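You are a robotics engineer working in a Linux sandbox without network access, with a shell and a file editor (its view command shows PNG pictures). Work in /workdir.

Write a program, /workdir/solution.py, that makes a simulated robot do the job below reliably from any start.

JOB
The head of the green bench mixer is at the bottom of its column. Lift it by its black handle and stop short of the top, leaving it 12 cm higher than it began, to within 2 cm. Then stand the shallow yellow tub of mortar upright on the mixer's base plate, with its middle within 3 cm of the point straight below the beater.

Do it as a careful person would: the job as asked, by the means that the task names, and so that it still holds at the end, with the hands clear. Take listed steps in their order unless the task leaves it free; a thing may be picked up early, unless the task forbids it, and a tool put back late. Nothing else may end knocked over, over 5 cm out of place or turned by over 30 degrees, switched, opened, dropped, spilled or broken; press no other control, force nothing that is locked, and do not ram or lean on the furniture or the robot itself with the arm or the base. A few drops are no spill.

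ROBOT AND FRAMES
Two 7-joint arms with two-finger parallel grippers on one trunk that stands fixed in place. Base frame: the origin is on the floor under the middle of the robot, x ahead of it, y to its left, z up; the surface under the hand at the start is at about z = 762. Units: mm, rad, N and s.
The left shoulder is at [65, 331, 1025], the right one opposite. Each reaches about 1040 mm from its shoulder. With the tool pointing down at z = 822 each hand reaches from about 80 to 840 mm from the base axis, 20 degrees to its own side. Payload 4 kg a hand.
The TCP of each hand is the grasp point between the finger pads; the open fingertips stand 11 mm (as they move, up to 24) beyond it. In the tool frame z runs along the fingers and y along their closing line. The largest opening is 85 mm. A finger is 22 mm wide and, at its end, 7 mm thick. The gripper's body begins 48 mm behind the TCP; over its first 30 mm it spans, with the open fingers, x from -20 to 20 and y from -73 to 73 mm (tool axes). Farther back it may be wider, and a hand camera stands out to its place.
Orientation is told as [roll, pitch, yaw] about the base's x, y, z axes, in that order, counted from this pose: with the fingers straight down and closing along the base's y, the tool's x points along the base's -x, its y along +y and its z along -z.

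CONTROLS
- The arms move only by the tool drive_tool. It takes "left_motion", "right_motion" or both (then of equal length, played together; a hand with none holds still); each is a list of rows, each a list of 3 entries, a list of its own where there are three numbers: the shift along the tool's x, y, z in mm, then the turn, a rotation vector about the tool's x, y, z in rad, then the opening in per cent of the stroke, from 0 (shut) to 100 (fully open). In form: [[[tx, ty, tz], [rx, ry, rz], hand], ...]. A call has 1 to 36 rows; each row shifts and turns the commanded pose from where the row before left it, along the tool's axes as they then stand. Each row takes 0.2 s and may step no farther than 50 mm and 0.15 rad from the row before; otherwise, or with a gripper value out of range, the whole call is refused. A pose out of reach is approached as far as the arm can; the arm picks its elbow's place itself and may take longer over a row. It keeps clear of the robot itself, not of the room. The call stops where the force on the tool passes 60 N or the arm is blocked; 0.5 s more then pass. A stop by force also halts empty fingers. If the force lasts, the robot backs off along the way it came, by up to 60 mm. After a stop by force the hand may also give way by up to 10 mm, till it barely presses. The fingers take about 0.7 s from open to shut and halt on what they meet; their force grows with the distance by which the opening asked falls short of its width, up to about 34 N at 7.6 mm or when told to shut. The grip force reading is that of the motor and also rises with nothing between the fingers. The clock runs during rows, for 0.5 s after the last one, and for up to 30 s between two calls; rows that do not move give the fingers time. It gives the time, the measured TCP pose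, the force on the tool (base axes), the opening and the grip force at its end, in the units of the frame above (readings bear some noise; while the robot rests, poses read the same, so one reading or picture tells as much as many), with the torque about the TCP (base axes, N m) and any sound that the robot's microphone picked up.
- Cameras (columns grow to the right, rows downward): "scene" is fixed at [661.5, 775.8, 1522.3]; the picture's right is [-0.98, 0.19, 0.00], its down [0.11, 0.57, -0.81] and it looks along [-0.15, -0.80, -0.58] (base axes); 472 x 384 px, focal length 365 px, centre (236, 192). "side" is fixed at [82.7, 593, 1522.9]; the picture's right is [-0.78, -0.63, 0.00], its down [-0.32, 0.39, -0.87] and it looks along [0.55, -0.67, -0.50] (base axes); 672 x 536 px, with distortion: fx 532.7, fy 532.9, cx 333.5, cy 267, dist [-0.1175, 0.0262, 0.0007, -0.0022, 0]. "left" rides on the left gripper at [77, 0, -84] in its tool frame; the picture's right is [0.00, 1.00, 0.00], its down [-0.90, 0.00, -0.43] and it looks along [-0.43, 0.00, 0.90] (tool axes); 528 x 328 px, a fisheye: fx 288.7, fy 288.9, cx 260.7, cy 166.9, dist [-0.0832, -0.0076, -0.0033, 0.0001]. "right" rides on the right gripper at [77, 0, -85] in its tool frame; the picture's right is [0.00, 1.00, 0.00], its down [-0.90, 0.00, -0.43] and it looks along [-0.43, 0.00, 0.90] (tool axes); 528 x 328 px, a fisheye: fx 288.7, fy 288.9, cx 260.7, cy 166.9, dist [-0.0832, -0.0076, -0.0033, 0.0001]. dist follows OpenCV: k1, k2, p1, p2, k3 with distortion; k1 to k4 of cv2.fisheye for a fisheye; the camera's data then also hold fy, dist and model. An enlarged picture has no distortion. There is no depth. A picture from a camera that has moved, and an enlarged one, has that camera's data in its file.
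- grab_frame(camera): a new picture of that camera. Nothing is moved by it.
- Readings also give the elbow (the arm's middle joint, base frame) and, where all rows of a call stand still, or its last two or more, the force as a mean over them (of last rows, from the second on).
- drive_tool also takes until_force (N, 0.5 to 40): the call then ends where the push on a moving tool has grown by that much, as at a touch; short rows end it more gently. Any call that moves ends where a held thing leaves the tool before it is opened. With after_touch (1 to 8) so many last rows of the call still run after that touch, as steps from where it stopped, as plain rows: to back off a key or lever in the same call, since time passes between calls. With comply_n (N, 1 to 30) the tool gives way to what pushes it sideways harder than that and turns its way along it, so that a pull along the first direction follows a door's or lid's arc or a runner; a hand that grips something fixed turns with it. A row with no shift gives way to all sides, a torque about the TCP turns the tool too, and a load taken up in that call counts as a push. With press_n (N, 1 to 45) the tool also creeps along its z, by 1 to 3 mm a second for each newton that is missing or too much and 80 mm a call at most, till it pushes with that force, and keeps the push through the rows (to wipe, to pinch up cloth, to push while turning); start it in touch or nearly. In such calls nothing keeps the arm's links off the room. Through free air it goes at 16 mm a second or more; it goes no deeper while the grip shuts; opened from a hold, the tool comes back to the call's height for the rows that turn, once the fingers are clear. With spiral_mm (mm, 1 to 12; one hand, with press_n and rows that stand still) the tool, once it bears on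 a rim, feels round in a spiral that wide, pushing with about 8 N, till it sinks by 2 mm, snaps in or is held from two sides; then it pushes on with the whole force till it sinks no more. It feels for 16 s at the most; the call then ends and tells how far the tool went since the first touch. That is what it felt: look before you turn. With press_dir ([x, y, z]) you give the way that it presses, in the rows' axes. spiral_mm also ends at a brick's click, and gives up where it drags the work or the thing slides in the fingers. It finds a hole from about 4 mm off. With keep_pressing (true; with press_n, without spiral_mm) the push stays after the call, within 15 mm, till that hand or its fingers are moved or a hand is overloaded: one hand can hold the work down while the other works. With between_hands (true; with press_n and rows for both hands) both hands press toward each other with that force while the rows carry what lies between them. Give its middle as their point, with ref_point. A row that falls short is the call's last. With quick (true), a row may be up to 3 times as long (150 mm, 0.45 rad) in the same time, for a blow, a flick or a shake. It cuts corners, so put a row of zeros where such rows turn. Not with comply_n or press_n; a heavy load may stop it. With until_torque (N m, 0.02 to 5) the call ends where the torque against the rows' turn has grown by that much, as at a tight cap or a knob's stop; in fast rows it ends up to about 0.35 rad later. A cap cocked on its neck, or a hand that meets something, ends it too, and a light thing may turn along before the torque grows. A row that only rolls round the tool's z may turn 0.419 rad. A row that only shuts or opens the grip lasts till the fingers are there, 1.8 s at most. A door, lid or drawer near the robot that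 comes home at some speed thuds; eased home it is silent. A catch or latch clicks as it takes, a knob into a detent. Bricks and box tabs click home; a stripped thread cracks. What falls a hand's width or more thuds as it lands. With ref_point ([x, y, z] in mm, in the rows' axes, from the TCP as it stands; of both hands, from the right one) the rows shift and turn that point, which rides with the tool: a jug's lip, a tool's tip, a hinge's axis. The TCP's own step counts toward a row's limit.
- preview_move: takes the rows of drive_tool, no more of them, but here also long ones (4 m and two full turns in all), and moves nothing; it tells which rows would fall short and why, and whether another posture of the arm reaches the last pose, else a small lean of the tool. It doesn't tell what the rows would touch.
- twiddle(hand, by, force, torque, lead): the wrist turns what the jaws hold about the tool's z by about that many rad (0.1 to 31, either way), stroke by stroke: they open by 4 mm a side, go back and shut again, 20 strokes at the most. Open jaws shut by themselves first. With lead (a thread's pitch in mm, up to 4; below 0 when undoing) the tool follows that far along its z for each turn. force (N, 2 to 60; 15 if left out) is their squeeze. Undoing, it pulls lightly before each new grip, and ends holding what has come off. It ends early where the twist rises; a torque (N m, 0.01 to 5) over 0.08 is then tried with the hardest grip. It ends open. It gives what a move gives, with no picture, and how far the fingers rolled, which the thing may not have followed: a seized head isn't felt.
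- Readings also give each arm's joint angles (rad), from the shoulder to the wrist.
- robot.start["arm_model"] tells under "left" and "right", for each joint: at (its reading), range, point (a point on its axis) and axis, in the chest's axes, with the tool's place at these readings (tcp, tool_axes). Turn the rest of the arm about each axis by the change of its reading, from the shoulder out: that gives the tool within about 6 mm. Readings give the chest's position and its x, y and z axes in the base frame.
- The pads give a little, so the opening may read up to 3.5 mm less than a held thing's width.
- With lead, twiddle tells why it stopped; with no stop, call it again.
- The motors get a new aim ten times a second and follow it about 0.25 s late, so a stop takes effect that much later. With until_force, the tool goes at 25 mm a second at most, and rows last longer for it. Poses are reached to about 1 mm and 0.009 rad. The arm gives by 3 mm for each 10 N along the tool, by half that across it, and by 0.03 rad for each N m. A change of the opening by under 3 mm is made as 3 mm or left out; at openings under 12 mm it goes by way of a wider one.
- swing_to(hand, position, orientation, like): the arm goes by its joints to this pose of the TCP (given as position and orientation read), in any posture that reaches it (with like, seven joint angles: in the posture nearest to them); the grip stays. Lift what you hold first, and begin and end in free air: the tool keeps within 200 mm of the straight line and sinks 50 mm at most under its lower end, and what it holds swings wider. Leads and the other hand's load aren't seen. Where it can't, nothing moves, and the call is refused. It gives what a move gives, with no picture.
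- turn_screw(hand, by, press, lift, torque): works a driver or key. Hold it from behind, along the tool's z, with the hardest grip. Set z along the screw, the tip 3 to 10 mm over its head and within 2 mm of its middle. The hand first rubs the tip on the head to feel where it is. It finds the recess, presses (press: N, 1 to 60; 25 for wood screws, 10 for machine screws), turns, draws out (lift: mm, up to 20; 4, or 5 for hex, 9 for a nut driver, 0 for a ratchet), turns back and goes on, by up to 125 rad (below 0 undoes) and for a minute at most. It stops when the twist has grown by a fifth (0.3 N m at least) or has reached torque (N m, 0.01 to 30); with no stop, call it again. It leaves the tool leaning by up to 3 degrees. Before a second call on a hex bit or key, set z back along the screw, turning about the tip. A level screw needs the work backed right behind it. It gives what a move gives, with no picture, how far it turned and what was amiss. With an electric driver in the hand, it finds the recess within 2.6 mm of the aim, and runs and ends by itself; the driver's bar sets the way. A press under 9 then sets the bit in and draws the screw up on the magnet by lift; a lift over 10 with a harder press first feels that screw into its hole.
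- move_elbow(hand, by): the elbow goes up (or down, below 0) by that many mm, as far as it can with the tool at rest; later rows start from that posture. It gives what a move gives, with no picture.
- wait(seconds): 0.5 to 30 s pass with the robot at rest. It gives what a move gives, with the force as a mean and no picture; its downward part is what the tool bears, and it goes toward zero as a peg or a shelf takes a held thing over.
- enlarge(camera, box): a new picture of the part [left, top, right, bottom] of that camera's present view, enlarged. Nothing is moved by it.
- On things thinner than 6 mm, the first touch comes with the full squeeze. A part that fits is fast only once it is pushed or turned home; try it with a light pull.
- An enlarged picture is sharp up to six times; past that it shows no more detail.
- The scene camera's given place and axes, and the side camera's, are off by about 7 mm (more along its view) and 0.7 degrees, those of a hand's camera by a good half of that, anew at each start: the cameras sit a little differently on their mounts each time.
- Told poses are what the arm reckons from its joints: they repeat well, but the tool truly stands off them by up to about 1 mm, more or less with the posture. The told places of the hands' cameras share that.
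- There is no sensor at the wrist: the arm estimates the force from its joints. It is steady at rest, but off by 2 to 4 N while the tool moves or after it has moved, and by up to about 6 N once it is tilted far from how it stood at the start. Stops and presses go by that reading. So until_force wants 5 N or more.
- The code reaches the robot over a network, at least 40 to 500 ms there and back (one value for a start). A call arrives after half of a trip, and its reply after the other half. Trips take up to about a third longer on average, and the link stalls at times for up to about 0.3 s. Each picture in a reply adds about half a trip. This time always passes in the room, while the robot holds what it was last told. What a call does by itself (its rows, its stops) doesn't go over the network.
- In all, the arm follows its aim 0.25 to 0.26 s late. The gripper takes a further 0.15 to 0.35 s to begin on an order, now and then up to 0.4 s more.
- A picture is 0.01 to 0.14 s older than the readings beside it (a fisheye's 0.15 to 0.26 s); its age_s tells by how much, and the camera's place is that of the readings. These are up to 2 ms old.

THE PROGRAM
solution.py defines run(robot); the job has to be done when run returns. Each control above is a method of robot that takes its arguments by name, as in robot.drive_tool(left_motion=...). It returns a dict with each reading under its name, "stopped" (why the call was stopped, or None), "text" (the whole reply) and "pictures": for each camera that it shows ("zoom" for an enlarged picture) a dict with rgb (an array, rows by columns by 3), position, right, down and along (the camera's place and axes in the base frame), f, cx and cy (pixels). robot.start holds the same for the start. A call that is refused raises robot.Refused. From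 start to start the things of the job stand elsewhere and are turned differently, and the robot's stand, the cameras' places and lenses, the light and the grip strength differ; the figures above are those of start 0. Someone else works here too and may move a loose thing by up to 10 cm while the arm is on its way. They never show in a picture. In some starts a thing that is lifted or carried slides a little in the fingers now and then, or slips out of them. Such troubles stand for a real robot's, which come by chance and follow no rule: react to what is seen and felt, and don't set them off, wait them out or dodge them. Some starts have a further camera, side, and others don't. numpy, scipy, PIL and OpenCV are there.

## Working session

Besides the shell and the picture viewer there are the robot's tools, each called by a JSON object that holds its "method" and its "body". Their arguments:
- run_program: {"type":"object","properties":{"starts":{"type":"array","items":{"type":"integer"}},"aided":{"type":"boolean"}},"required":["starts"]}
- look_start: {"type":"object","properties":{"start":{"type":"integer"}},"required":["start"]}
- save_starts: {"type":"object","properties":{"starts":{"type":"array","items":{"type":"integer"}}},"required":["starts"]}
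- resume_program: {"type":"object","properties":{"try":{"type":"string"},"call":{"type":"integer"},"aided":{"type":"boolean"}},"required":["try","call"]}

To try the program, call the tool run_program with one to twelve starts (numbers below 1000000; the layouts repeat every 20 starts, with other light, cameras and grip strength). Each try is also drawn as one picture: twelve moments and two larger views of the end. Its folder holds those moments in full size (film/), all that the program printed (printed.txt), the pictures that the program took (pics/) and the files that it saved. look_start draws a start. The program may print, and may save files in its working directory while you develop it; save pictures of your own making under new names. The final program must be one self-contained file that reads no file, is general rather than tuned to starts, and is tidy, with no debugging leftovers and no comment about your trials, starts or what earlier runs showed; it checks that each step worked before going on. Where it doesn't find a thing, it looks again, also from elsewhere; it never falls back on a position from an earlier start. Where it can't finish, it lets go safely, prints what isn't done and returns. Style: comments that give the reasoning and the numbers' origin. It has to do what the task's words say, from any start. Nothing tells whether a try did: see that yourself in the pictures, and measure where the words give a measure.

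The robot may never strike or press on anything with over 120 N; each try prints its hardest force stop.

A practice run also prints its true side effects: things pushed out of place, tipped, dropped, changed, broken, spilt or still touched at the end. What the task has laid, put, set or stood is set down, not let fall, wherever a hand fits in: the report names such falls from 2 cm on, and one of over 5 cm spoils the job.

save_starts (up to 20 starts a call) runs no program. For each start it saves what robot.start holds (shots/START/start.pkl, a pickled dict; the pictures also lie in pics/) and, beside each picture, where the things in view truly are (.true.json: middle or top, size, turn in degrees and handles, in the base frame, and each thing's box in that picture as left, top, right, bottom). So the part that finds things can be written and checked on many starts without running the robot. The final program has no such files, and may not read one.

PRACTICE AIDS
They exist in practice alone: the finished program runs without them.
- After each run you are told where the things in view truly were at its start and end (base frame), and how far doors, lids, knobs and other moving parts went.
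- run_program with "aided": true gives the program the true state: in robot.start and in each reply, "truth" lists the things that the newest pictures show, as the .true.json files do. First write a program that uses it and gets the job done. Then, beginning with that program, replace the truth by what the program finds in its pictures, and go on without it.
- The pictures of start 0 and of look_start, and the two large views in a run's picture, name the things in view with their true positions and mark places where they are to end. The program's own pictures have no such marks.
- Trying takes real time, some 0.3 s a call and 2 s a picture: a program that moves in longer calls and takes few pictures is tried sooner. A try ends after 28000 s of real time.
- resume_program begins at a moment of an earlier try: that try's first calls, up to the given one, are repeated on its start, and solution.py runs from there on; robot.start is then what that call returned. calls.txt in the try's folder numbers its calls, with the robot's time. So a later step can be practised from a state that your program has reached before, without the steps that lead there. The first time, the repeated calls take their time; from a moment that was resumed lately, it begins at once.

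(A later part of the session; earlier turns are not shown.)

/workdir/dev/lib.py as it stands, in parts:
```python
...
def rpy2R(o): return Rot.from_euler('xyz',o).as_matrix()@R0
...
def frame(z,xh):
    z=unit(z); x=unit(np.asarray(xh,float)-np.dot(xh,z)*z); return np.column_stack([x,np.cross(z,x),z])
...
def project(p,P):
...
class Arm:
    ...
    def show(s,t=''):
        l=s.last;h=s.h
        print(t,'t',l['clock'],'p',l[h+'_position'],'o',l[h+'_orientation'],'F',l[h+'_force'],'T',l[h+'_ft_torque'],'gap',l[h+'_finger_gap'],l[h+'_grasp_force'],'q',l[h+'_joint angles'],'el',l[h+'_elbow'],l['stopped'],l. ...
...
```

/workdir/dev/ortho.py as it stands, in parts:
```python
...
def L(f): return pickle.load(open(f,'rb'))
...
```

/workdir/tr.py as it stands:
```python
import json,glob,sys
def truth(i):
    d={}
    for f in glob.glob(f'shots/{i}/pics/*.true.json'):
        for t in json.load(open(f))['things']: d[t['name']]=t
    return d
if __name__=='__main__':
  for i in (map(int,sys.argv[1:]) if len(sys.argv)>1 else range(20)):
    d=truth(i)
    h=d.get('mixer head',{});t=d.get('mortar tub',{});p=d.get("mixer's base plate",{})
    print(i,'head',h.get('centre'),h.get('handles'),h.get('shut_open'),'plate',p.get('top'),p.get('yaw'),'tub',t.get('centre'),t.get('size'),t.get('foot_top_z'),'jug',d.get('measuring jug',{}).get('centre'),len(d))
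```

```bash
cd /workdir; cat > dev/ov.py <<'E'
import sys; sys.path.insert(0,'dev')
from ortho import *
import itertools
FIXED=[(-130,200,-115,115,-22,0),(43,57,65,79,0,26),(43,57,-79,-65,0,26),(88,190,-114,-44,0,115),(125,200,-40,70,0,510)]
MOV=[(-4,4,-52,52,12,75),(-12,12,-12,12,75,226),(-103,-48,-47,47,243,259),(-48,130,-47,47,224,280),(-12,92,-52,52,280,385)]
HAND=[(0,12,5,13),(0,-12,5,13),(0,25,-25,19),(0,-25,-25,19),(0,45,-55,22),(0,-45,-55,22),(0,0,-85,38),(0,0,-125,42),(0,0,-170,46),(0,0,-215,46),(0,0,-260,48),(0,0,-310,58),(82,0,-97,22),(-50,0,-105,22),(62,28,-160,24),(62,-28,-160,24)]
def draw(f,B,lift,hand=None,w=660):
    p=L(f); s=w/p['rgb'].shape[1]; im=cv2.resize(p['rgb'][:,:,::-1],None,fx=s,fy=s); im=(255*(im/255.)**0.6).astype(np.uint8)
    for bs,l in((FIXED,0),(MOV,lift)):
        for b in bs:
            C=np.array(list(itertools.product(b[:2],b[2:4],b[4:])))+B+[0,0,l]
            for i,j in itertools.combinations(range(8),2):
                if bin(i^j).count('1')==1:
                    uv=(project(p,np.linspace(C[i],C[j],9))+.5)*s; cv2.polylines(im,[uv.astype(np.int32)],False,(0,255,255))
    if hand:
        R=rpy2R(hand[1])
        for h in HAND:
            P=hand[0]+R@h[:3]; uv=(project(p,P)+.5)*s; cv2.circle(im,tuple(uv.astype(int).tolist()),int(h[3]*p['f']*s/np.dot(P-p['position'],p['along'])),(255,0,255))
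    return np.pad(im,((0,700),(0,0),(0,0)))[:540]
B=np.array([790,220,784]); d='runs/003_start0/'
h=([638.3,98.9,864.1],[0.232,0.517,-2.857]); h2=([778.1,285.5,862.9],[0.218,0.513,-2.854])
ims=[draw('runs/002_start0/z_side_mixer.pkl',B,0),draw(d+'h3.pkl',B,120),draw('runs/004_start6/t12.pkl',B+[50,50,0],119),draw(d+'zs.pkl',B,120,h),draw(d+'zc.pkl',B,120,h),draw(d+'zs2.pkl',B,120,h2)]
cv2.imwrite('tmp/a.png',np.vstack([np.hstack(ims[:3]),np.hstack(ims[3:])]))
E
python3 dev/ov.py
```

```text
(no output)
```

View /workdir/tmp/a.png

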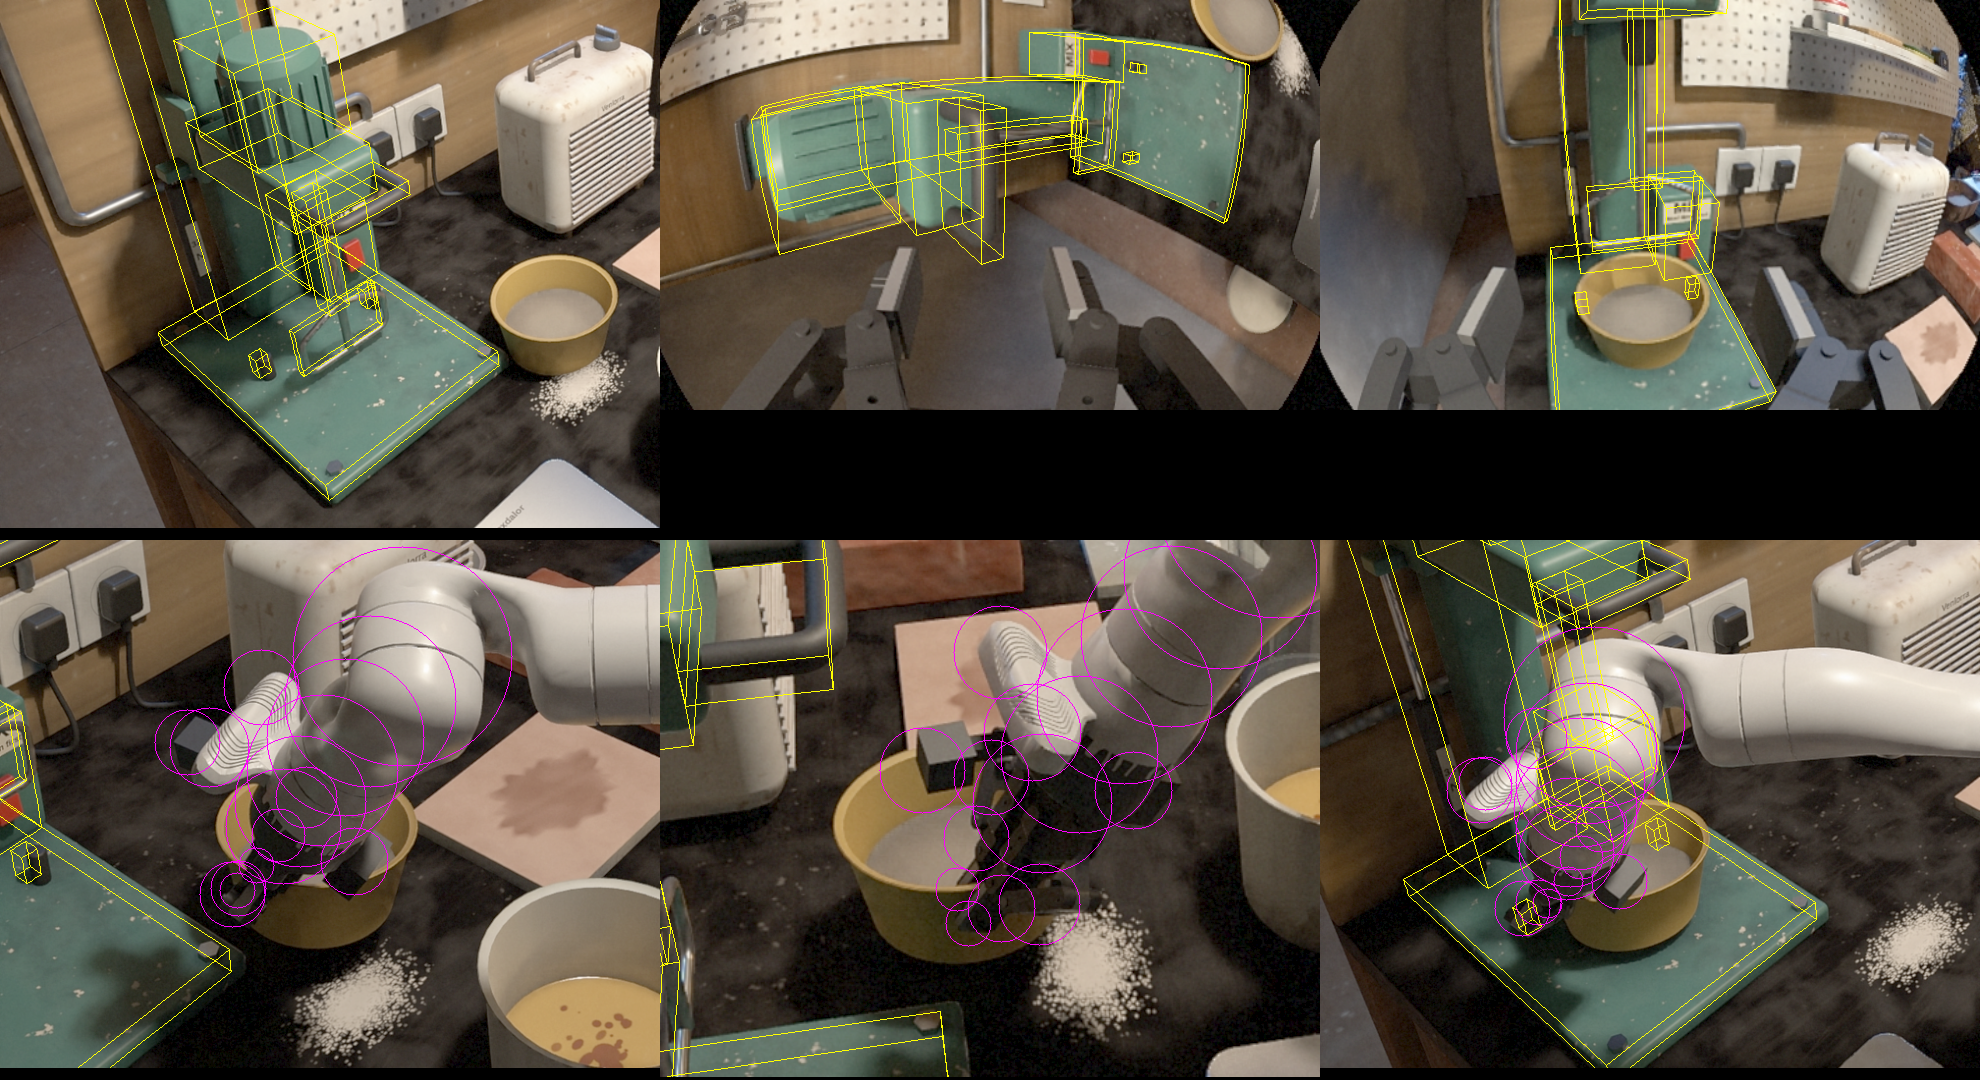

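{"method": "save_starts", "body": {"starts": [20,21,22,23,24,25,26,27,28,29,30,31,32,33,34,35,36,37,38,39]}}

```text
shots/20: start.pkl, pics/000_scene.true.json, pics/000_right.true.json, pics/000_left.true.json, pics/000_side.true.json
shots/21: start.pkl, pics/000_scene.true.json, pics/000_right.true.json, pics/000_left.true.json, pics/000_side.true.json
shots/22: start.pkl, pics/000_scene.true.json, pics/000_right.true.json, pics/000_left.true.json, pics/000_side.true.json
shots/23: start.pkl, pics/000_scene.true.json, pics/000_right.true.json, pics/000_left.true.json, pics/000_side.true.json
shots/24: start.pkl, pics/000_scene.true.json, pics/000_right.true.json, pics/000_left.true.json, pics/000_side.true.json
shots/25: start.pkl, pics/000_scene.true.json, pics/000_right.true.json, pics/000_left.true.json, pics/000_side.true.json
shots/26: start.pkl, pics/000_scene.true.json, pics/000_right.true.json, pics/000_left.true.json, pics/000_side.true.json
shots/27: start.pkl, pics/000_scene.true.json, pics/000_right.true.json, pics/000_left.true.json, pics/000_side.true.json
shots/28: start.pkl, pics/000_scene.true.json, pics/000_right.true.json, pics/000_left.true.json, pics/000_side.true.json
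shots/29: start.pkl, pics/000_scene.true.json, pics/000_right.true.json, pics/000_left.true.json, pics/000_side.true.json
shots/30: start.pkl, pics/000_scene.true.json, pics/000_right.true.json, pics/000_left.true.json, pics/000_side.true.json
shots/31: start.pkl, pics/000_scene.true.json, pics/000_right.true.json, pics/000_left.true.json, pics/000_side.true.json
shots/32: start.pkl, pics/000_scene.true.json, pics/000_right.true.json, pics/000_left.true.json, pics/000_side.true.json
shots/33: start.pkl, pics/000_scene.true.json, pics/000_right.true.json, pics/000_left.true.json, pics/000_side.true.json
shots/34: start.pkl, pics/000_scene.true.json, pics/000_right.true.json, pics/000_left.true.json, pics/000_side.true.json
shots/35: start.pkl, pics/000_scene.true.json, pics/000_right.true.json, pics/000_left.true.json, pics/000_side.true.json
shots/36: start.pkl, pics/000_scene.true.json, pics/000_right.true.json, pics/000_left.true.json, pics/000_side.true.json
shots/37: start.pkl, pics/000_scene.true.json, pics/000_right.true.json, pics/000_left.true.json, pics/000_side.true.json
shots/38: start.pkl, pics/000_scene.true.json, pics/000_right.true.json, pics/000_left.true.json, pics/000_side.true.json
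shots/39: start.pkl, pics/000_scene.true.json, pics/000_right.true.json, pics/000_left.true.json, pics/000_side.true.json
```

```bash
cd /workdir; python3 tr.py 20 21 39 | cut -c1-170; cat > dev/col.py <<'E'
import sys; sys.path.insert(0,'dev'); sys.path.insert(0,'.')
from ortho import *
from tr import truth
S={}
for i in range(40):
    s=L(f'shots/{i}/start.pkl'); t=truth(i); B=np.array(t["mixer's base plate"]['top']); T=np.array(t['mortar tub']['centre'])
    a=np.linspace(0,6.28,40); ring=np.c_[np.cos(a),np.sin(a),0*a]
    for c,p in s['pictures'].items():
        if c=='right': continue
        for n,P in dict(plate=B+[-60,0,0]+ring*45,rim=T+[0,0,34]+ring*67,mortar=T+[0,0,15]+ring*12,table=B+[-195,20,-22]+ring*30,wall=B+[235,-130,60]+ring[:,[2,0,1]]*15).items():
            uv=project(p,P).round().astype(int); h,w=p['rgb'].shape[:2]
            if (uv<0).any() or (uv>=[w,h]).any(): continue
            S.setdefault((n,c),[]).append(np.median(p['rgb'][uv[:,1],uv[:,0]],0))
np.set_printoptions(precision=2,suppress=True,linewidth=200)
for k in sorted(S):
    r,g,b=np.array(S[k]).T; q=lambda x:np.percentile(x,[0,8,50,92,100])
    print(k,len(r),'G',q(g),'gr',q((g-r)/(g+r+20)),'gb',q((g-b)/(g+b+20)))
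E
python3 dev/col.py
```

```text
20 head [845.0, 221.0, 1061.0] [[695.0, 220.0, 1035.0]] [0.0, 170.0] plate [790.0, 220.0, 784.0] -90.0 tub [650.0, 34.0, 797.0] [146.0, 142.0, 70.0] [762.0, 831.0] jug [3
21 head [895.0, 221.0, 1061.0] [[745.0, 220.0, 1035.0]] [0.0, 170.0] plate [840.0, 220.0, 784.0] -90.0 tub [834.0, 24.0, 797.0] [146.0, 142.0, 70.0] [762.0, 831.0] jug [4
39 head [845.0, 271.0, 1061.0] [[695.0, 270.0, 1035.0]] [0.0, 170.0] plate [790.0, 270.0, 784.0] -90.0 tub [582.0, 116.0, 797.0] [146.0, 142.0, 70.0] [762.0, 831.0] jug [
('mortar', 'left') 40 G [ 16.    85.6  112.5  134.88 141.5 ] gr [-0.14 -0.1  -0.08 -0.05 -0.02] gb [0.05 0.09 0.1  0.12 0.13]
('mortar', 'scene') 40 G [ 69.    84.56 104.75 124.2  152.  ] gr [-0.11 -0.09 -0.08 -0.06 -0.05] gb [0.07 0.08 0.1  0.11 0.13]
('mortar', 'side') 40 G [ 59.    77.24  98.25 121.   130.5 ] gr [-0.1  -0.09 -0.07 -0.04 -0.03] gb [0.05 0.08 0.1  0.12 0.14]
('plate', 'left') 40 G [ 66.5   75.12  90.75 109.5  117.  ] gr [0.12 0.14 0.16 0.18 0.19] gb [0.06 0.07 0.08 0.1  0.12]
('plate', 'scene') 40 G [ 65.    69.36  84.   102.76 116.  ] gr [0.06 0.11 0.16 0.18 0.19] gb [0.05 0.05 0.08 0.1  0.11]
('plate', 'side') 40 G [ 61.5   66.    81.5  115.88 141.  ] gr [0.03 0.09 0.16 0.19 0.21] gb [0.03 0.05 0.07 0.1  0.1 ]
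('rim', 'left') 40 G [ 20.    42.62  98.75 124.88 135.5 ] gr [-0.17 -0.16 -0.1  -0.08 -0.07] gb [0.11 0.15 0.22 0.32 0.37]
('rim', 'scene') 40 G [ 25.    37.06  68.5  108.44 139.  ] gr [-0.22 -0.19 -0.14 -0.08 -0.06] gb [0.07 0.14 0.27 0.36 0.37]
('rim', 'side') 40 G [ 39.5   53.18  76.5  107.14 116.  ] gr [-0.19 -0.15 -0.12 -0.04 -0.01] gb [0.1  0.13 0.25 0.36 0.4 ]
('table', 'left') 40 G [13.   16.62 22.25 28.94 33.  ] gr [-0.09 -0.09 -0.07 -0.04  0.  ] gb [0.03 0.05 0.07 0.1  0.12]
('table', 'scene') 39 G [14.  15.5 21.  27.  34. ] gr [-0.11 -0.09 -0.06 -0.05 -0.04] gb [0.03 0.05 0.08 0.09 0.11]
('table', 'side') 40 G [13.   13.12 19.75 38.22 51.5 ] gr [-0.1  -0.08 -0.06 -0.03 -0.01] gb [0.04 0.05 0.07 0.1  0.12]
('wall', 'left') 13 G [ 70.    71.92  88.   109.08 111.  ] gr [-0.11 -0.08  0.13  0.15  0.17] gb [0.07 0.07 0.09 0.18 0.19]
('wall', 'scene') 32 G [  9.    10.48  57.75  93.56 123.5 ] gr [-0.17 -0.16  0.06  0.19  0.2 ] gb [0.06 0.06 0.11 0.24 0.25]
('wall', 'side') 38 G [  8.    13.88  49.   118.16 175.  ] gr [-0.16 -0.15  0.02  0.17  0.2 ] gb [0.04 0.07 0.13 0.22 0.25]
```

```bash
cd /workdir; cat > dev/part1.py <<'E'
"""Raise the bench mixer's head by 12 cm, then stand the mortar tub under the beater.

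The left arm does both steps. The mixer and the tub are found by fitting their shapes to the
colour edges in the pictures. Lengths are in mm, angles in rad unless given in degrees.
"""
import itertools
from typing import NamedTuple

import cv2
import numpy as np
from scipy.spatial.transform import Rotation

UP = np.array([0.0, 0.0, 1.0])

# From the task and the robot's description.
BENCH_Z = 762.0
LIFT, LIFT_TOLERANCE = 120.0, 20.0
PLACE_TOLERANCE = 30.0
STROKE = 85.0
FINGERS_DOWN = np.diag([-1.0, 1.0, -1.0])
CAMERA_IN_TOOL = np.array([77.0, 0.0, -84.0])
CAMERA_TILT = np.arctan2(0.43, 0.90)

# The mixer's shape, measured in rectified pictures. Its frame has the origin on the base plate
# straight below the beater, x toward the column and z up.
PLATE_HEIGHT, PLATE_FRONT, PLATE_BACK, PLATE_HALF_WIDTH = 22.0, -130.0, 200.0, 115.0
HANDLE = np.array([-95.0, 0.0, 251.0])  # middle of the cross bar, head at the bottom
HANDLE_RADIUS, HANDLE_HALF_WIDTH = 8.0, 39.0
HEAD_TRAVEL = 170.0
# Boxes around its parts, as (lowest corner, highest corner).
STAND_BOXES = np.array([
    [[PLATE_FRONT, -PLATE_HALF_WIDTH, -PLATE_HEIGHT], [PLATE_BACK, PLATE_HALF_WIDTH, 0]],
    [[43, 65, 0], [57, 79, 26]],  # left peg
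    [[43, -79, 0], [57, -65, 26]],  # right peg
    [[88, -114, 0], [190, -44, 130]],  # switch box with the switch
    [[125, -40, 0], [200, 70, 530]],  # column and gas strut
])
HEAD_BOXES = np.array([
    [[-4, -52, 12], [4, 52, 75]],  # beater
    [[-12, -12, 75], [12, 12, 226]],  # shaft
    [[-103, -47, 243], [-48, 47, 259]],  # handle
    [[-48, -47, 224], [130, 47, 280]],  # gear housing
    [[-12, -52, 280], [92, 52, 390]],  # motor
])

# The tub's shape, measured likewise. Its frame has the origin in the middle of the rim.
TUB_HEIGHT, RIM_OUTER, RIM_INNER, FOOT_RADIUS = 70.0, 71.5, 65.5, 56.0
MORTAR_DEPTH, MORTAR_RADIUS = 41.0, 59.5
TUB_TAPER = np.radians(11)


class GiveUp(Exception):
    """A step can't be finished; the message says why."""


# ---------------------------------------------------------------- geometry

class Pose(NamedTuple):
    """A place, and axes as the columns of a matrix, in the base frame."""
    place: np.ndarray
    axes: np.ndarray

    def at(self, local):
        return self.place + np.asarray(local, float) @ self.axes.T

    def local(self, points):
        return (points - self.place) @ self.axes

    def shifted(self, shift):
        return Pose(self.place + shift, self.axes)

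    def backed(self, distance):
        return self.shifted(-distance * self.axes[:, 2])

    def carried(self, old, new):
        """This pose once a body that it is fixed to has gone from pose old to pose new."""
        return Pose(new.at(old.local(self.place)), new.axes @ old.axes.T @ self.axes)


def length(vectors):
    return np.linalg.norm(vectors, axis=-1)


def unit(vectors):
    return vectors / length(vectors)[..., None]


def turn(rotation_vector):
    return Rotation.from_rotvec(rotation_vector).as_matrix()


def turn_between(a, b):
    """The rotation vector from pose a to pose b, in a's axes."""
    return Rotation.from_matrix(a.axes.T @ b.axes).as_rotvec()


def tilt_of(pose):
    return np.arccos(np.clip(pose.axes[2, 2], -1, 1))


def axes_from(z, rough_x):
    x = unit(rough_x - (rough_x @ z) * z)
    return np.column_stack([x, np.cross(z, x), z])


def circle(count):
    angles = np.arange(count) * 2 * np.pi / count
    return np.column_stack([np.cos(angles), np.sin(angles), np.zeros(count)])


def steps_along(poses, step, step_turn=0.14):
    """Poses at most a step apart on the straight legs through poses, both ends included."""
    steps = [poses[0]]
    for a, b in zip(poses, poses[1:]):
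        shift, rotation = b.place - a.place, turn_between(a, b)
        count = int(np.ceil(max(length(shift) / step, length(rotation) / step_turn, 1)))
        steps += [Pose(a.place + shift * i / count, a.axes @ turn(rotation * i / count))
                  for i in range(1, count + 1)]
    return steps


# ---------------------------------------------------------------- seeing

def ramp(values, low, high):
    return np.clip((values - low) / (high - low), 0, 1)


class Picture:
    """A picture as maps, from 0 to 1, of the mixer's green and the tub's yellow."""

    def __init__(self, data):
        self.data = data
        self.eye = np.asarray(data["position"], float)
        self.axes = np.column_stack([data["right"], data["down"], data["along"]])
        red, green, blue = cv2.split(cv2.GaussianBlur(np.float32(data["rgb"]), (0, 0), 0.8))
        # Ratios don't depend on the brightness; the 20 keeps the grain of dark pixels down.
        # Green over red is 0.16 on the mixer and -0.07 on grey things in this warm light;
        # green over blue is 0.3 or more on the tub and 0.1 on grey things and on the mixer.
        over_red = (green - red) / (green + red + 20)
        over_blue = (green - blue) / (green + blue + 20)
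        self.green = ramp(over_red, -0.02, 0.14) * ramp(over_blue, -0.02, 0.03)
        self.yellow = ramp(over_blue, 0.13, 0.31) * ramp(-over_red, -0.06, 0.0)

    def pixels(self, points):
        data = self.data
        x, y, z = np.moveaxis((points - self.eye) @ self.axes, -1, 0)
        off_axis = np.hypot(x, y) + 1e-9
        angle = np.arctan2(off_axis, z)
        # The angles are capped outside the field of view, before the lens models fold back.
        if data.get("model") == "fisheye":
            radius, terms = np.minimum(angle, 1.4), data["dist"]
        else:
            radius, terms = np.tan(np.minimum(angle, 1.0)), data.get("dist", ())[:2]
        radius = radius * (1 + sum(k * radius ** (2 * i + 2) for i, k in enumerate(terms)))
        return (data["cx"] + data["f"] * radius * x / off_axis,
                data["cy"] + data.get("fy", data["f"]) * radius * y / off_axis)

    def sample(self, colour, points):
        """The colour map at points (candidates x probes x 3); NaN outside the picture."""
        columns, rows = self.pixels(points)
        return cv2.remap(colour, np.float32(columns), np.float32(rows), cv2.INTER_LINEAR,
                         borderValue=np.nan)

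    def share(self, colour, points):
        return np.nan_to_num(self.sample(colour, points)).mean(axis=1)

    def contrast(self, colour, inside, outside):
        """Per candidate, how much more colour there is inside than outside; 1 is perfect."""
        return np.nan_to_num(self.sample(colour, inside) - self.sample(colour, outside)).mean(1)


def best_on_grid(score, *ranges):
    """The best of all combinations of the ranges' values, and its score."""
    grid = np.array(list(itertools.product(*ranges)), float)
    scores = np.concatenate([score(grid[i:i + 2000]) for i in range(0, len(grid), 2000)])
    return grid[scores.argmax()], scores.max()


def climb(score, start, steps):
    """The score's local maximum near start, found with ever smaller steps, and its value."""
    best, value = np.array(start, float), -np.inf
    for scale in (1, 0.5, 0.25, 0.125):
        for _ in range(15):
            around = [x + scale * step * np.array([0, -1, 1]) for x, step in zip(best, steps)]
            candidate, reached = best_on_grid(score, *around)
            if reached <= value:
                break
            best, value = candidate, reached
    return best, value


def mixer_pose(x, y, yaw):
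    return Pose(np.array([x, y, BENCH_Z + PLATE_HEIGHT]), turn(yaw * UP))


def mixer_score(pictures, band, head_weight=0.0):
    """Scores rows of (x, y, yaw) by the green within band of the plate's front and side edges."""
    edge = [(PLATE_FRONT, y, 0, -1, 0, 0) for y in np.linspace(-100, 100, 16)]
    edge += [(x, side * PLATE_HALF_WIDTH, 0, 0, side, 0)
             for side in (-1, 1) for x in np.linspace(-115, 70, 12)]
    edge = np.array(edge, float)
    head = np.array([[-20, 0, 275], [40, 0, 310], [40, 0, 360], [160, 0, 350]], float)

    def score(rows):
        to_base = turn(rows[:, 2:] * UP).transpose(0, 2, 1)
        origin = np.insert(rows[:, :2], 2, BENCH_Z + PLATE_HEIGHT, axis=1)[:, None]
        top, outward = origin + edge[:, :3] @ to_base, edge[:, 3:] @ to_base
        total = 0
        for picture in pictures:
            # Where a side of the plate faces the camera, its lower edge is the outline.
            facing = ((picture.eye - top) * outward).sum(-1, keepdims=True) > 0
            line = top - UP * np.where(facing, PLATE_HEIGHT - 4, 2)
            total += picture.contrast(picture.green, line - band * outward, line + band * outward)
            total += head_weight * picture.share(picture.green, origin + head @ to_base)
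        return total / len(pictures)
    return score


def fit_mixer(pictures, rough):
    """The mixer's pose near a rough one, or None if under 40 % of the outline shows."""
    found = [*rough.place[:2], np.arctan2(rough.axes[1, 0], rough.axes[0, 0])]
    for band in (20, 10, 4):
        found, quality = climb(mixer_score(pictures, band), found, np.array([1, 1, 0.006]) * band)
    return mixer_pose(*found) if quality > 0.4 else None


def search_mixer(pictures):
    """The likeliest pose of a mixer within the arm's reach whose handle faces the robot."""
    found, _ = best_on_grid(mixer_score(pictures, 25, head_weight=0.5), range(400, 1101, 25),
                            range(-500, 801, 25), np.radians(range(-60, 61, 15)))
    return mixer_pose(*found)


def handle_score(pictures, mixer):
    """Scores shifts (mixer's axes) of the handle: a black tube with green on both its sides."""
    tube = [(0, y, 0, 0, 1, 0) for y in np.linspace(-28, 28, 14)]
    tube += [(x, side * HANDLE_HALF_WIDTH, 0, 1, 0, 0)
             for side in (-1, 1) for x in np.linspace(12, 40, 7)]
    tube = np.array(tube, float)

    def score(shifts):
        middle = mixer.at(HANDLE + tube[:, :3] + shifts[:, None])
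        total = 0
        for picture, side in itertools.product(pictures, (-1, 1)):
            across = side * unit(np.cross(middle - picture.eye, tube[:, 3:] @ mixer.axes.T))
            total += picture.contrast(picture.green, middle + (HANDLE_RADIUS + 2.5) * across,
                                      middle + (HANDLE_RADIUS - 2.5) * across)
        return total / (2 * len(pictures))
    return score


def fit_head_height(pictures, mixer):
    """How far the handle is above its lowest place, or None if it doesn't show."""
    # The 6 mm of sideways play take up the error of the camera's mount.
    shift, quality = best_on_grid(handle_score(pictures, mixer), [0], range(-6, 7, 2),
                                  np.arange(-20, HEAD_TRAVEL + 20))
    return shift[2] if quality > 0.2 else None


def tub_pose(x, y, z, tip_x=0.0, tip_y=0.0):
    return Pose(np.array([x, y, z]), turn([tip_x, tip_y, 0]))


def tub_score(picture, band):
    """Scores rows of (x, y, z, tip about x, tip about y): yellow walls around a grey middle."""
    ring = circle(48 if band < 5 else 20)

    def score(rows):
        to_base = turn(np.insert(rows[:, 3:], 2, 0, axis=1)).transpose(0, 2, 1)
        middle, outward, axis = rows[:, None, :3], ring @ to_base, to_base[:, 2:]
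        wall_normal = outward * np.cos(TUB_TAPER) - axis * np.sin(TUB_TAPER)
        sight = picture.eye - (middle + RIM_INNER * outward)
        outer_wall_shows = (sight * wall_normal).sum(-1, keepdims=True) > 0
        # The outer wall shows from the rim's inner edge down to the foot; the inner wall
        # shows from the rim's outer edge down to the mortar.
        upper = middle + np.where(outer_wall_shows, RIM_INNER, RIM_OUTER) * outward
        lower = middle + np.where(outer_wall_shows, FOOT_RADIUS * outward - TUB_HEIGHT * axis,
                                  MORTAR_RADIUS * outward - MORTAR_DEPTH * axis)
        down_wall = np.where(outer_wall_shows, band, -band) * outward
        edges = (0.7 * picture.contrast(picture.yellow, upper + down_wall, upper - down_wall)
                 + 0.3 * picture.contrast(picture.yellow, lower - down_wall, lower + down_wall))
        # A yellow middle rules out a vessel with yellow contents.
        inside = middle + 15 * outward[:, ::4] - 20 * axis
        return edges * (1 - picture.share(picture.yellow, inside))
    return score


def over_plate(mixer, points, margin=0.0):
    """Whether points lie over the base plate, at least margin inside its edges."""
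    local = mixer.local(points)
    return ((local[..., 0] > PLATE_FRONT + margin)
            & (abs(local[..., 1]) < PLATE_HALF_WIDTH - margin))


def standing_rows(mixer, places):
    """Rows for tub_score of tubs that stand at places (x, y) on the bench or on the plate."""
    rows = np.pad(np.atleast_2d(places), ((0, 0), (0, 3)))
    rows[:, 2] = BENCH_Z + TUB_HEIGHT + PLATE_HEIGHT * over_plate(mixer, rows[:, :3])
    return rows


def search_tub(picture, mixer):
    """The rough pose of the tub anywhere within the arm's reach, or None."""
    score = tub_score(picture, 7)
    place, quality = best_on_grid(lambda places: score(standing_rows(mixer, places)),
                                  range(200, 1051, 7), range(-500, 701, 7))
    return tub_pose(*standing_rows(mixer, place)[0]) if quality > 0.3 else None


def fit_free_tub(picture, rough):
    """The tub's pose near a rough one, at any height and tilt, or None."""
    found = [*rough.place, *np.cross(UP, rough.axes[:, 2])[:2]]
    for band in (8, 4, 1.5):
        steps = np.array([0.7, 0.7, 0.7, 0.01, 0.01]) * band
        found, quality = climb(tub_score(picture, band), found, steps)
    return tub_pose(*found) if quality > 0.35 else None
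E
cat > dev/tv.py <<'E'
import sys,glob,pickle,time; sys.path.insert(0,'dev'); sys.path.insert(0,'.')
import part1 as S
from part1 import *
from tr import truth
np.set_printoptions(precision=1,suppress=True,linewidth=200)
L=lambda f:pickle.load(open(f,'rb'))
Q=[0]; og=S.best_on_grid
def bg(*a):
    r=og(*a); Q[0]=r[1]; return r
S.best_on_grid=bg
def stat(n,a):
    a=np.array(a,float); print(n,len(a),'mean',np.nanmean(a,0),'min',np.nanmin(a,0),'max',np.nanmax(a,0),'nan',np.isnan(a).any(1).sum())
R={}
def add(n,*v): R.setdefault(n,[]).append(np.r_[v+(Q[0]*100,)])
yaw=lambda m:np.degrees(np.arctan2(m.axes[1,0],m.axes[0,0]))
nan=np.nan
if 'a' in sys.argv[1]:
  for i in range(40):
    s=L(f'shots/{i}/start.pkl'); t=truth(i); B=np.array(t["mixer's base plate"]['top']); T=np.array(t['mortar tub']['centre'])+[0,0,35]
    P={c:Picture(p) for c,p in s['pictures'].items()}
    t0=time.time(); m=search_mixer([P['scene'],P['left']]); add('search',m.place[:2]-B[:2],yaw(m),time.time()-t0)
    M=mixer_pose(*B[:2],0)
    for c in P:
        t0=time.time(); u=search_tub(P[c],M); add('tub_'+c,u.place-T if u else [nan]*3,time.time()-t0)
if 'b' in sys.argv[1]:
  for d in sorted(glob.glob('runs/00[34]_*')):
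    t=truth(int(d.split('start')[1])%20); B=np.array(t["mixer's base plate"]['top']); M=mixer_pose(*B[:2],0)
    for n in 's0 s1 h0 h3 t0 t1 t5 t7 t8 t11 t12'.split():
        p=L(f'{d}/{n}.pkl'); P=Picture(p); tt={x['name']:x for x in p['truth']}
        if n in 's0 s1 h0 h3 t0'.split():
            m=fit_mixer([P],mixer_pose(B[0]+15,B[1]-15,.1)); add('plate_'+n,np.r_[m.place[:2]-B[:2],yaw(m)] if m else [nan]*3)
        if n in 's0 s1 h0 h3'.split():
            h=fit_head_height([P],M); add('head_'+n,nan if h is None else h-tt['mixer head']['now'])
        if n[0]=='t':
            T=np.array(tt['mortar tub']['centre'])+[0,0,35]
            u=search_tub(P,M); add('search_'+n,u.place-T if u else [nan]*3)
            u=fit_free_tub(P,tub_pose(*(T+[6,-6,8]))); add('free_'+n,np.r_[u.at([0,0,-35])+[0,0,35]-T,np.degrees(tilt_of(u))-tt['mortar tub']['tilt']] if u else [nan]*4)
for k in sorted(R): stat(k,R[k])
E
python3 dev/tv.py ab
```

```text
free_t0 7 mean [-6.4  5.6 11.   1.4 64.8] min [-10.5  -0.1   7.    0.3  61.7] max [-0.2  7.9 14.6  3.4 66.5] nan 0
free_t1 7 mean [-1.3  3.1  1.2  1.2 64.7] min [-3.4 -2.6 -2.6  0.5 58.1] max [ 2.5  5.2  3.2  2.1 68.2] nan 0
free_t11 7 mean [-1.2  2.1 -1.6  2.4 51.9] min [-4.1 -4.1 -5.5  1.6 49.4] max [ 3.1  4.5  0.3  3.2 56.5] nan 0
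free_t12 7 mean [-2.1  2.5 -1.7  3.4 41.1] min [-6.1 -2.  -6.7  2.7 36. ] max [ 5.3  4.7  0.7  4.4 46.4] nan 0
free_t5 7 mean [-0.4  2.8 -1.7 -0.3 48.3] min [-3.2 -3.  -4.9 -1.1 45.2] max [ 3.5  6.1 -0.1  0.5 51.2] nan 0
free_t7 7 mean [-1.7  2.  -2.5 -1.2 45.5] min [-4.2 -2.1 -6.6 -3.2 32.3] max [ 1.2  5.  -0.1 -0.4 50.8] nan 1
free_t8 7 mean [-1.3  1.7 -2.9 -1.5 41.2] min [-3.6 -4.2 -6.  -2.8 30.5] max [ 1.5  5.  -1.2 -0.7 44.6] nan 1
head_h0 7 mean [ 1.  46.3] min [-4.  43.6] max [ 5.  48.2] nan 0
head_h3 7 mean [ 1.  45.5] min [-3.1 41.2] max [ 4.3 48.3] nan 0
head_s0 7 mean [-0.1 50.7] min [-5.  45.7] max [ 5.  58.7] nan 0
head_s1 7 mean [ 0.  67.9] min [-6.  63.2] max [ 6.  74.1] nan 0
plate_h0 7 mean [ 1.6  1.5  0.  66.6] min [-2.2 -4.5 -0.2 60.2] max [ 5.5  7.5  0.2 74.2] nan 0
plate_h3 7 mean [ 1.1  0.2  0.1 62.9] min [-2.  -5.5 -0.4 56.2] max [ 4.5  8.5  0.6 73.1] nan 0
plate_s0 7 mean [-0.6  0.3  0.3 60.8] min [ -7.8 -10.5  -0.1  52.9] max [ 8.5  5.8  0.7 70.9] nan 0
plate_s1 7 mean [ 0.  -1.3  0.1 64.9] min [ -6.5 -10.   -0.6  58. ] max [ 8.5  4.   0.7 71.8] nan 0
plate_t0 7 mean [-2.5 -0.8 -0.4 60.6] min [-6.8 -9.  -1.2 53.7] max [ 2.5  8.   0.3 71.7] nan 0
search 40 mean [ -8.1   3.1   0.    0.2 107.2] min [-15.  -20.    0.    0.1  75.6] max [ 10.   30.    0.    0.2 120.6] nan 0
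search_t0 7 mean [-2.7  1.3  0.  80.8] min [-5.  -7.   0.  72.8] max [ 4.   5.   0.  85.7] nan 0
search_t1 7 mean [-1.7  6.3  0.  73.8] min [-5.   0.   0.  65.3] max [ 4.  10.   0.  80.4] nan 0
search_t11 7 mean [-2.   5.1  0.  61.7] min [-5. -2.  0. 59.] max [ 2.   9.   0.  63.9] nan 0
search_t12 7 mean [-3.   3.1  0.  77. ] min [-7.  -3.   0.  51.1] max [ 2.   9.   0.  88.1] nan 0
search_t5 7 mean [ 22.6 -22.6 -38.3  35.8] min [ 15.  -38.  -40.   32.8] max [ 30.   -9.  -36.   37.9] nan 0
search_t7 7 mean [  5.9  -7.3 -16.7  47.7] min [  1.  -15.  -18.   41.6] max [ 13.   -1.  -14.   56.6] nan 0
search_t8 7 mean [  4.7  -4.4 -16.7  41.6] min [ -1.  -16.  -19.   39.4] max [ 11.    5.  -13.   47.8] nan 0
tub_left 40 mean [-7.   1.2  0.   0.1 51.2] min [-21.  -15.    0.    0.1  31.8] max [ 3.  16.   0.   0.1 67.3] nan 0
tub_right 40 mean [-5.6 -6.7  0.   0.1 55.2] min [-19.  -21.    0.    0.1  11.3] max [11.   7.   0.   0.2 75.1] nan 3
tub_scene 40 mean [-2.6  2.1  0.   0.1 65. ] min [-24.  -20.    0.    0.1  40.7] max [21.  28.   0.   0.1 83.8] nan 0
tub_side 40 mean [-1.2 -0.2  0.   0.1 67.9] min [-17.  -13.    0.    0.1  46.2] max [17.  17.   0.   0.2 93.3] nan 0
```

```bash
cd /workdir; cat > dev/vy.py <<'E'
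import sys,glob,pickle; sys.path.insert(0,'dev')
from part1 import *
rows=[]
for f in sys.argv[1:]:
    p=pickle.load(open(f,'rb')); P=Picture(p); tt={x['name']:x for x in p['truth']}; T=np.array(tt['mortar tub']['centre'])+[0,0,35]
    im=p['rgb'][:,:,::-1].copy(); y=cv2.cvtColor((P.yellow*255).astype(np.uint8),8)
    r,g,b=cv2.split(cv2.GaussianBlur(np.float32(p['rgb']),(0,0),.8))
    z=cv2.cvtColor(np.clip((g-1.25*b)*4+30,0,255).astype(np.uint8),8)
    print(f,tub_score(P,1.5)(np.array([[*T,0,0]])),climb(tub_score(P,1.5),[*T,0,0],[3,3,3,.04,.04])[1])
    rows.append(np.vstack([im,y,z]))
cv2.imwrite('tmp/a.png',cv2.resize(np.hstack(rows),None,fx=.85,fy=.85))
E
python3 dev/vy.py runs/004_start1/t0.pkl runs/004_start1/t8.pkl runs/004_start10/t8.pkl runs/004_start3/t7.pkl
```

```text
runs/004_start1/t0.pkl [0.24924405] 0.6461056
runs/004_start1/t8.pkl [0.07482309] 0.42874086
runs/004_start10/t8.pkl [0.0564127] 0.44337824
runs/004_start3/t7.pkl [0.08269519] 0.45303693
```

View /workdir/tmp/a.png

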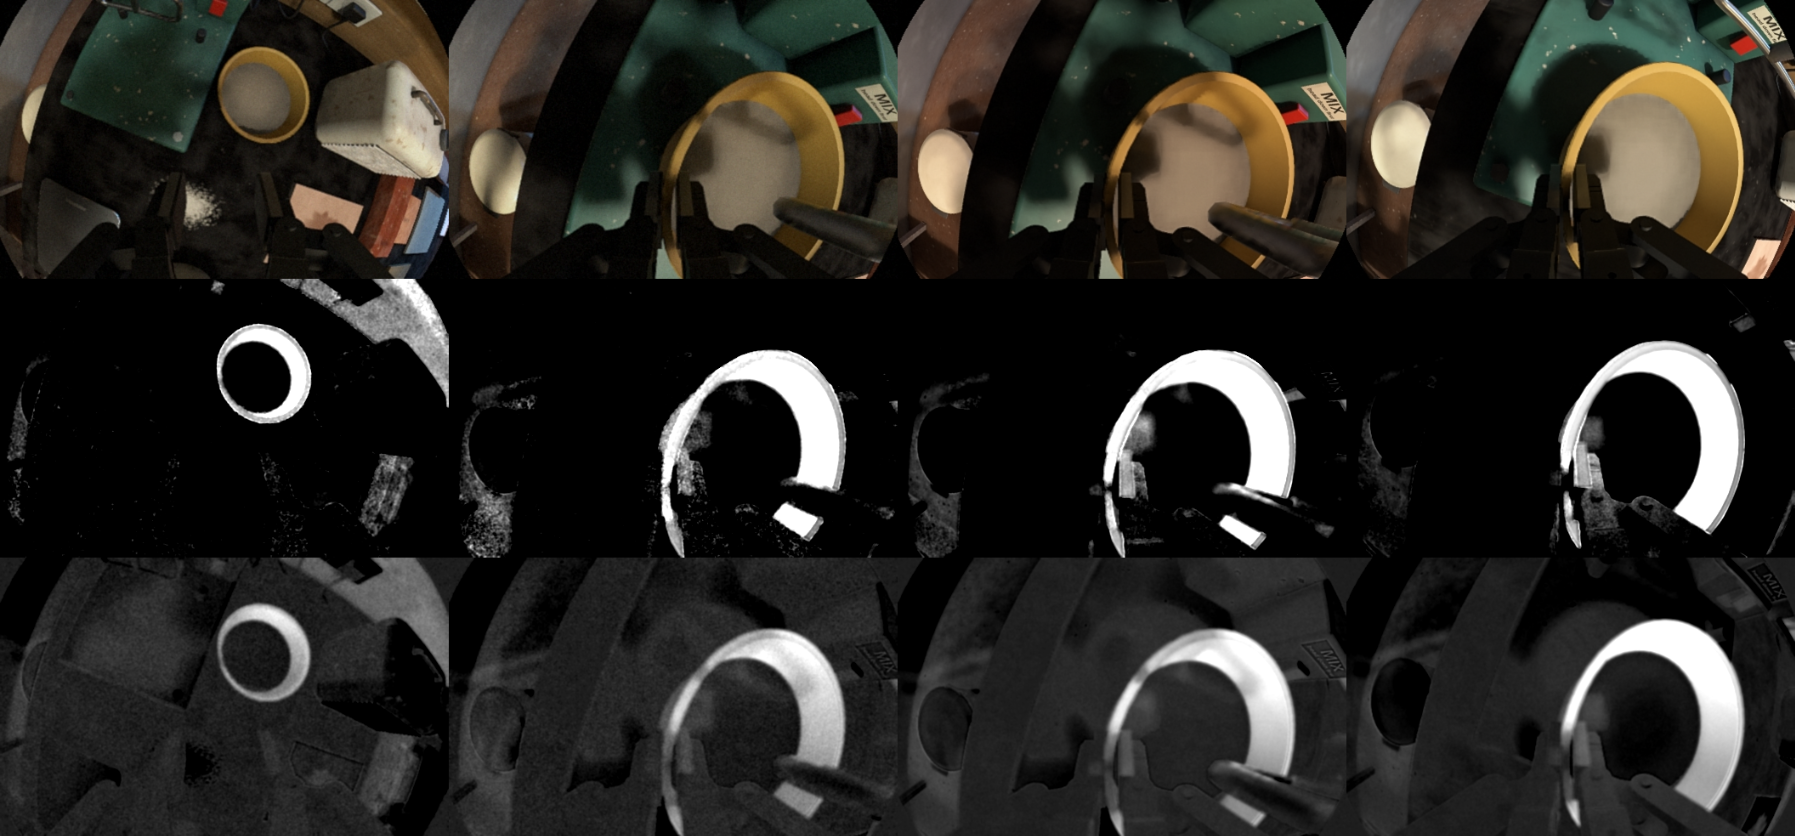

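```bash
cd /workdir; python3 - <<'E'
s=open('dev/part1.py').read()
i=s.index('def tub_pose(')
s=s[:i]+'''def over_plate(mixer, points, margin=0.0):
    """Whether points lie over the base plate, at least margin inside its edges."""
    local = mixer.local(points)
    return ((local[..., 0] > PLATE_FRONT + margin)
            & (abs(local[..., 1]) < PLATE_HALF_WIDTH - margin))


def rim_when_standing(mixer, points):
    """Points moved to the height of the rim of a tub standing there, on the bench or plate."""
    height = BENCH_Z + TUB_HEIGHT + PLATE_HEIGHT * over_plate(mixer, points)
    return points + np.multiply.outer(height - points[..., 2], UP)


def tub_edges(eye, middle, axes, count):
    """Where the tub's yellow ends as seen from eye, at count places around it: for the upper
    and for the lower edge, the radius, the depth under the rim, and +1 if the yellow lies
    outward of the edge or -1 if inward."""
    outward = circle(count) @ axes.T
    wall_normal = outward * np.cos(TUB_TAPER) - axes[:, 2] * np.sin(TUB_TAPER)
    outer = ((eye - middle - RIM_INNER * outward) * wall_normal).sum(-1, keepdims=True) > 0
    # The outer wall shows from the rim's inner edge down to the foot; the inner wall shows
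    # from the rim's outer edge down to the mortar.
    side = np.where(outer, 1.0, -1.0)
    return [(np.where(outer, RIM_INNER, RIM_OUTER), 0 * side, side),
            (np.where(outer, FOOT_RADIUS, MORTAR_RADIUS),
             np.where(outer, TUB_HEIGHT, MORTAR_DEPTH), -side)]


def search_tub(picture, mixer):
    """The rough pose of the tub anywhere within the arm's reach, or None."""
    ring, band = circle(20), 7

    def score(places):
        middle = rim_when_standing(mixer, places)[:, None]
        total = 0
        edges = tub_edges(picture.eye, middle, np.eye(3), len(ring))
        for weight, (radius, depth, side) in zip((0.7, 0.3), edges):
            edge, across = middle + radius * ring - depth * UP, band * side * ring
            total += weight * picture.contrast(picture.yellow, edge + across, edge - across)
        # Mortar is grey: a yellow middle means some vessel with yellow contents.
        return total * (1 - picture.share(picture.yellow, middle + 15 * ring[::4] - 20 * UP))

    place, quality = best_on_grid(score, range(200, 1051, band), range(-500, 701, band), [0])
    return Pose(rim_when_standing(mixer, place), np.eye(3)) if quality > 0.25 else None


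def trace_tub(picture, tub, reach, count):
    """Seeks the tub's edges within reach of where its pose puts them. Gives the sight lines to
    the edge points found, with the radius and the depth of the circle that each lies on."""
    outward = np.tile(circle(count) @ tub.axes.T, (2, 1))
    radius, depth, side = np.concatenate(tub_edges(picture.eye, *tub, count), axis=1)
    edge, across = tub.place + radius * outward - depth * tub.axes[:, 2], side * outward
    offsets = np.arange(-reach, reach, 0.25)
    profiles = picture.sample(picture.yellow_light,
                              edge[:, None] + offsets[:, None] * across[:, None])
    slopes = np.nan_to_num(gaussian_filter1d(profiles, 3, order=1, mode="nearest"))
    edge = edge + offsets[slopes.argmax(axis=1), None] * across
    sharp = picture.contrast(picture.yellow, (edge + 3 * across)[:, None],
                             (edge - 4 * across)[:, None]) > 0.35
    return edge[sharp] - picture.eye, radius[sharp, 0], depth[sharp, 0]


def fit_tub(picture, rough, standing=False):
    """The tub's pose near a rough one, or None; standing keeps the rough height and tilt."""
    count = 72

    def changed(change):
        change = np.pad(change, (0, 6 - len(change)))
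        return Pose(rough.place + change[:3], turn(change[3:] / RIM_OUTER) @ rough.axes)

    def misses(change, sights, radius, depth):
        tub = changed(change)
        eye, sights = tub.local(picture.eye), sights @ tub.axes
        hits = eye - sights * ((eye[2] + depth) / sights[:, 2])[:, None]
        return length(hits[:, :2]) - radius

    change = np.zeros(2 if standing else 5)
    for reach in (20, 14, 8, 5):
        traced = trace_tub(picture, changed(change), reach, count)
        if len(traced[0]) < 20:
            return None
        fit = least_squares(misses, change, args=traced, loss="cauchy", f_scale=reach / 8)
        change = fit.x
    # The fingers and the beater may hide much, so a third of both edges is enough.
    return changed(change) if np.sum(abs(fit.fun) < 2.5) > 2 * count / 3 else None
'''
s=s.replace("from scipy.spatial.transform","from scipy.ndimage import gaussian_filter1d\nfrom scipy.optimize import least_squares\nfrom scipy.spatial.transform")
s=s.replace("""ramp(-over_red, -0.06, 0.0)
""","""ramp(-over_red, -0.06, 0.0)
        # Blur shifts a ratio's edge toward the darker side, but not that of a difference.
        self.yellow_light = green - 1.25 * blue
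""")
open('dev/part1.py','w').write(s)
t=open('dev/tv.py').read()
t=t.replace("u=fit_free_tub(P,tub_pose(*(T+[6,-6,8])));","""if n in('t0','t1','t11','t12'): u=fit_tub(P,u,True); add('flat_'+n,u.place-T if u else [nan]*3)
            u=fit_tub(P,Pose(T+[8,-8,10],turn([.1,.1,0])));""")
t=t.replace("S.best_on_grid=bg","""S.best_on_grid=bg
ol=S.least_squares
def ls(*a,**k):
    r=ol(*a,**k); Q[0]=np.sum(abs(r.fun)<2.5)/144; return r
S.least_squares=ls""")
open('dev/tv.py','w').write(t)
E
python3 dev/tv.py b | grep -E "^(free|flat)"
```

```text
flat_t0 7 mean [-3.8  2.9  0.  95.7] min [-7.  -3.3  0.  90.3] max [  1.2   6.1   0.  100. ] nan 0
flat_t1 7 mean [-2.2  2.7  0.  85. ] min [-4.  -3.   0.  54.2] max [ 2.3  4.6  0.  91. ] nan 0
flat_t11 7 mean [-2.5  2.7  0.  68.7] min [-4.6 -2.9  0.  45.8] max [ 1.9  4.6  0.  75.7] nan 0
flat_t12 7 mean [-5.2  3.4  0.  77.9] min [-7.5 -2.   0.  47.9] max [ 2.7  8.4  0.  92.4] nan 0
free_t0 7 mean [-4.8  4.   4.   0.9 99.7] min [-8.4 -2.7 -1.3  0.4 98.6] max [  0.    7.7   7.6   1.5 100. ] nan 0
free_t1 7 mean [-1.3  1.9 -1.9  0.5 89.3] min [-3.3 -3.1 -5.9  0.2 85.4] max [ 2.7  3.9 -0.3  0.9 91. ] nan 0
free_t11 7 mean [-1.2  2.  -3.   0.4 75.9] min [-3.9 -3.4 -6.9  0.1 72.9] max [ 2.8  3.9 -1.2  0.6 77.1] nan 0
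free_t12 7 mean [-2.9  2.  -2.8  1.2 84.3] min [-6.9 -3.1 -8.8  1.  65.3] max [ 1.5  4.7  0.8  1.6 93.1] nan 0
free_t5 7 mean [-1.1  2.5 -2.8 -0.3 68.8] min [-3.7 -3.2 -6.9 -0.9 63.9] max [ 2.5  4.6 -1.7  0.6 73.6] nan 0
free_t7 7 mean [-1.1  2.2 -3.  -0.4 67.4] min [-3.8 -2.8 -7.3 -0.9 61.8] max [ 2.6  4.7 -1.   0.  72.2] nan 0
free_t8 7 mean [-1.2  2.4 -2.8 -0.5 61.1] min [-4.1 -2.7 -5.9 -1.3 57.6] max [ 2.7  4.6 -1.5  0.1 66. ] nan 0
```

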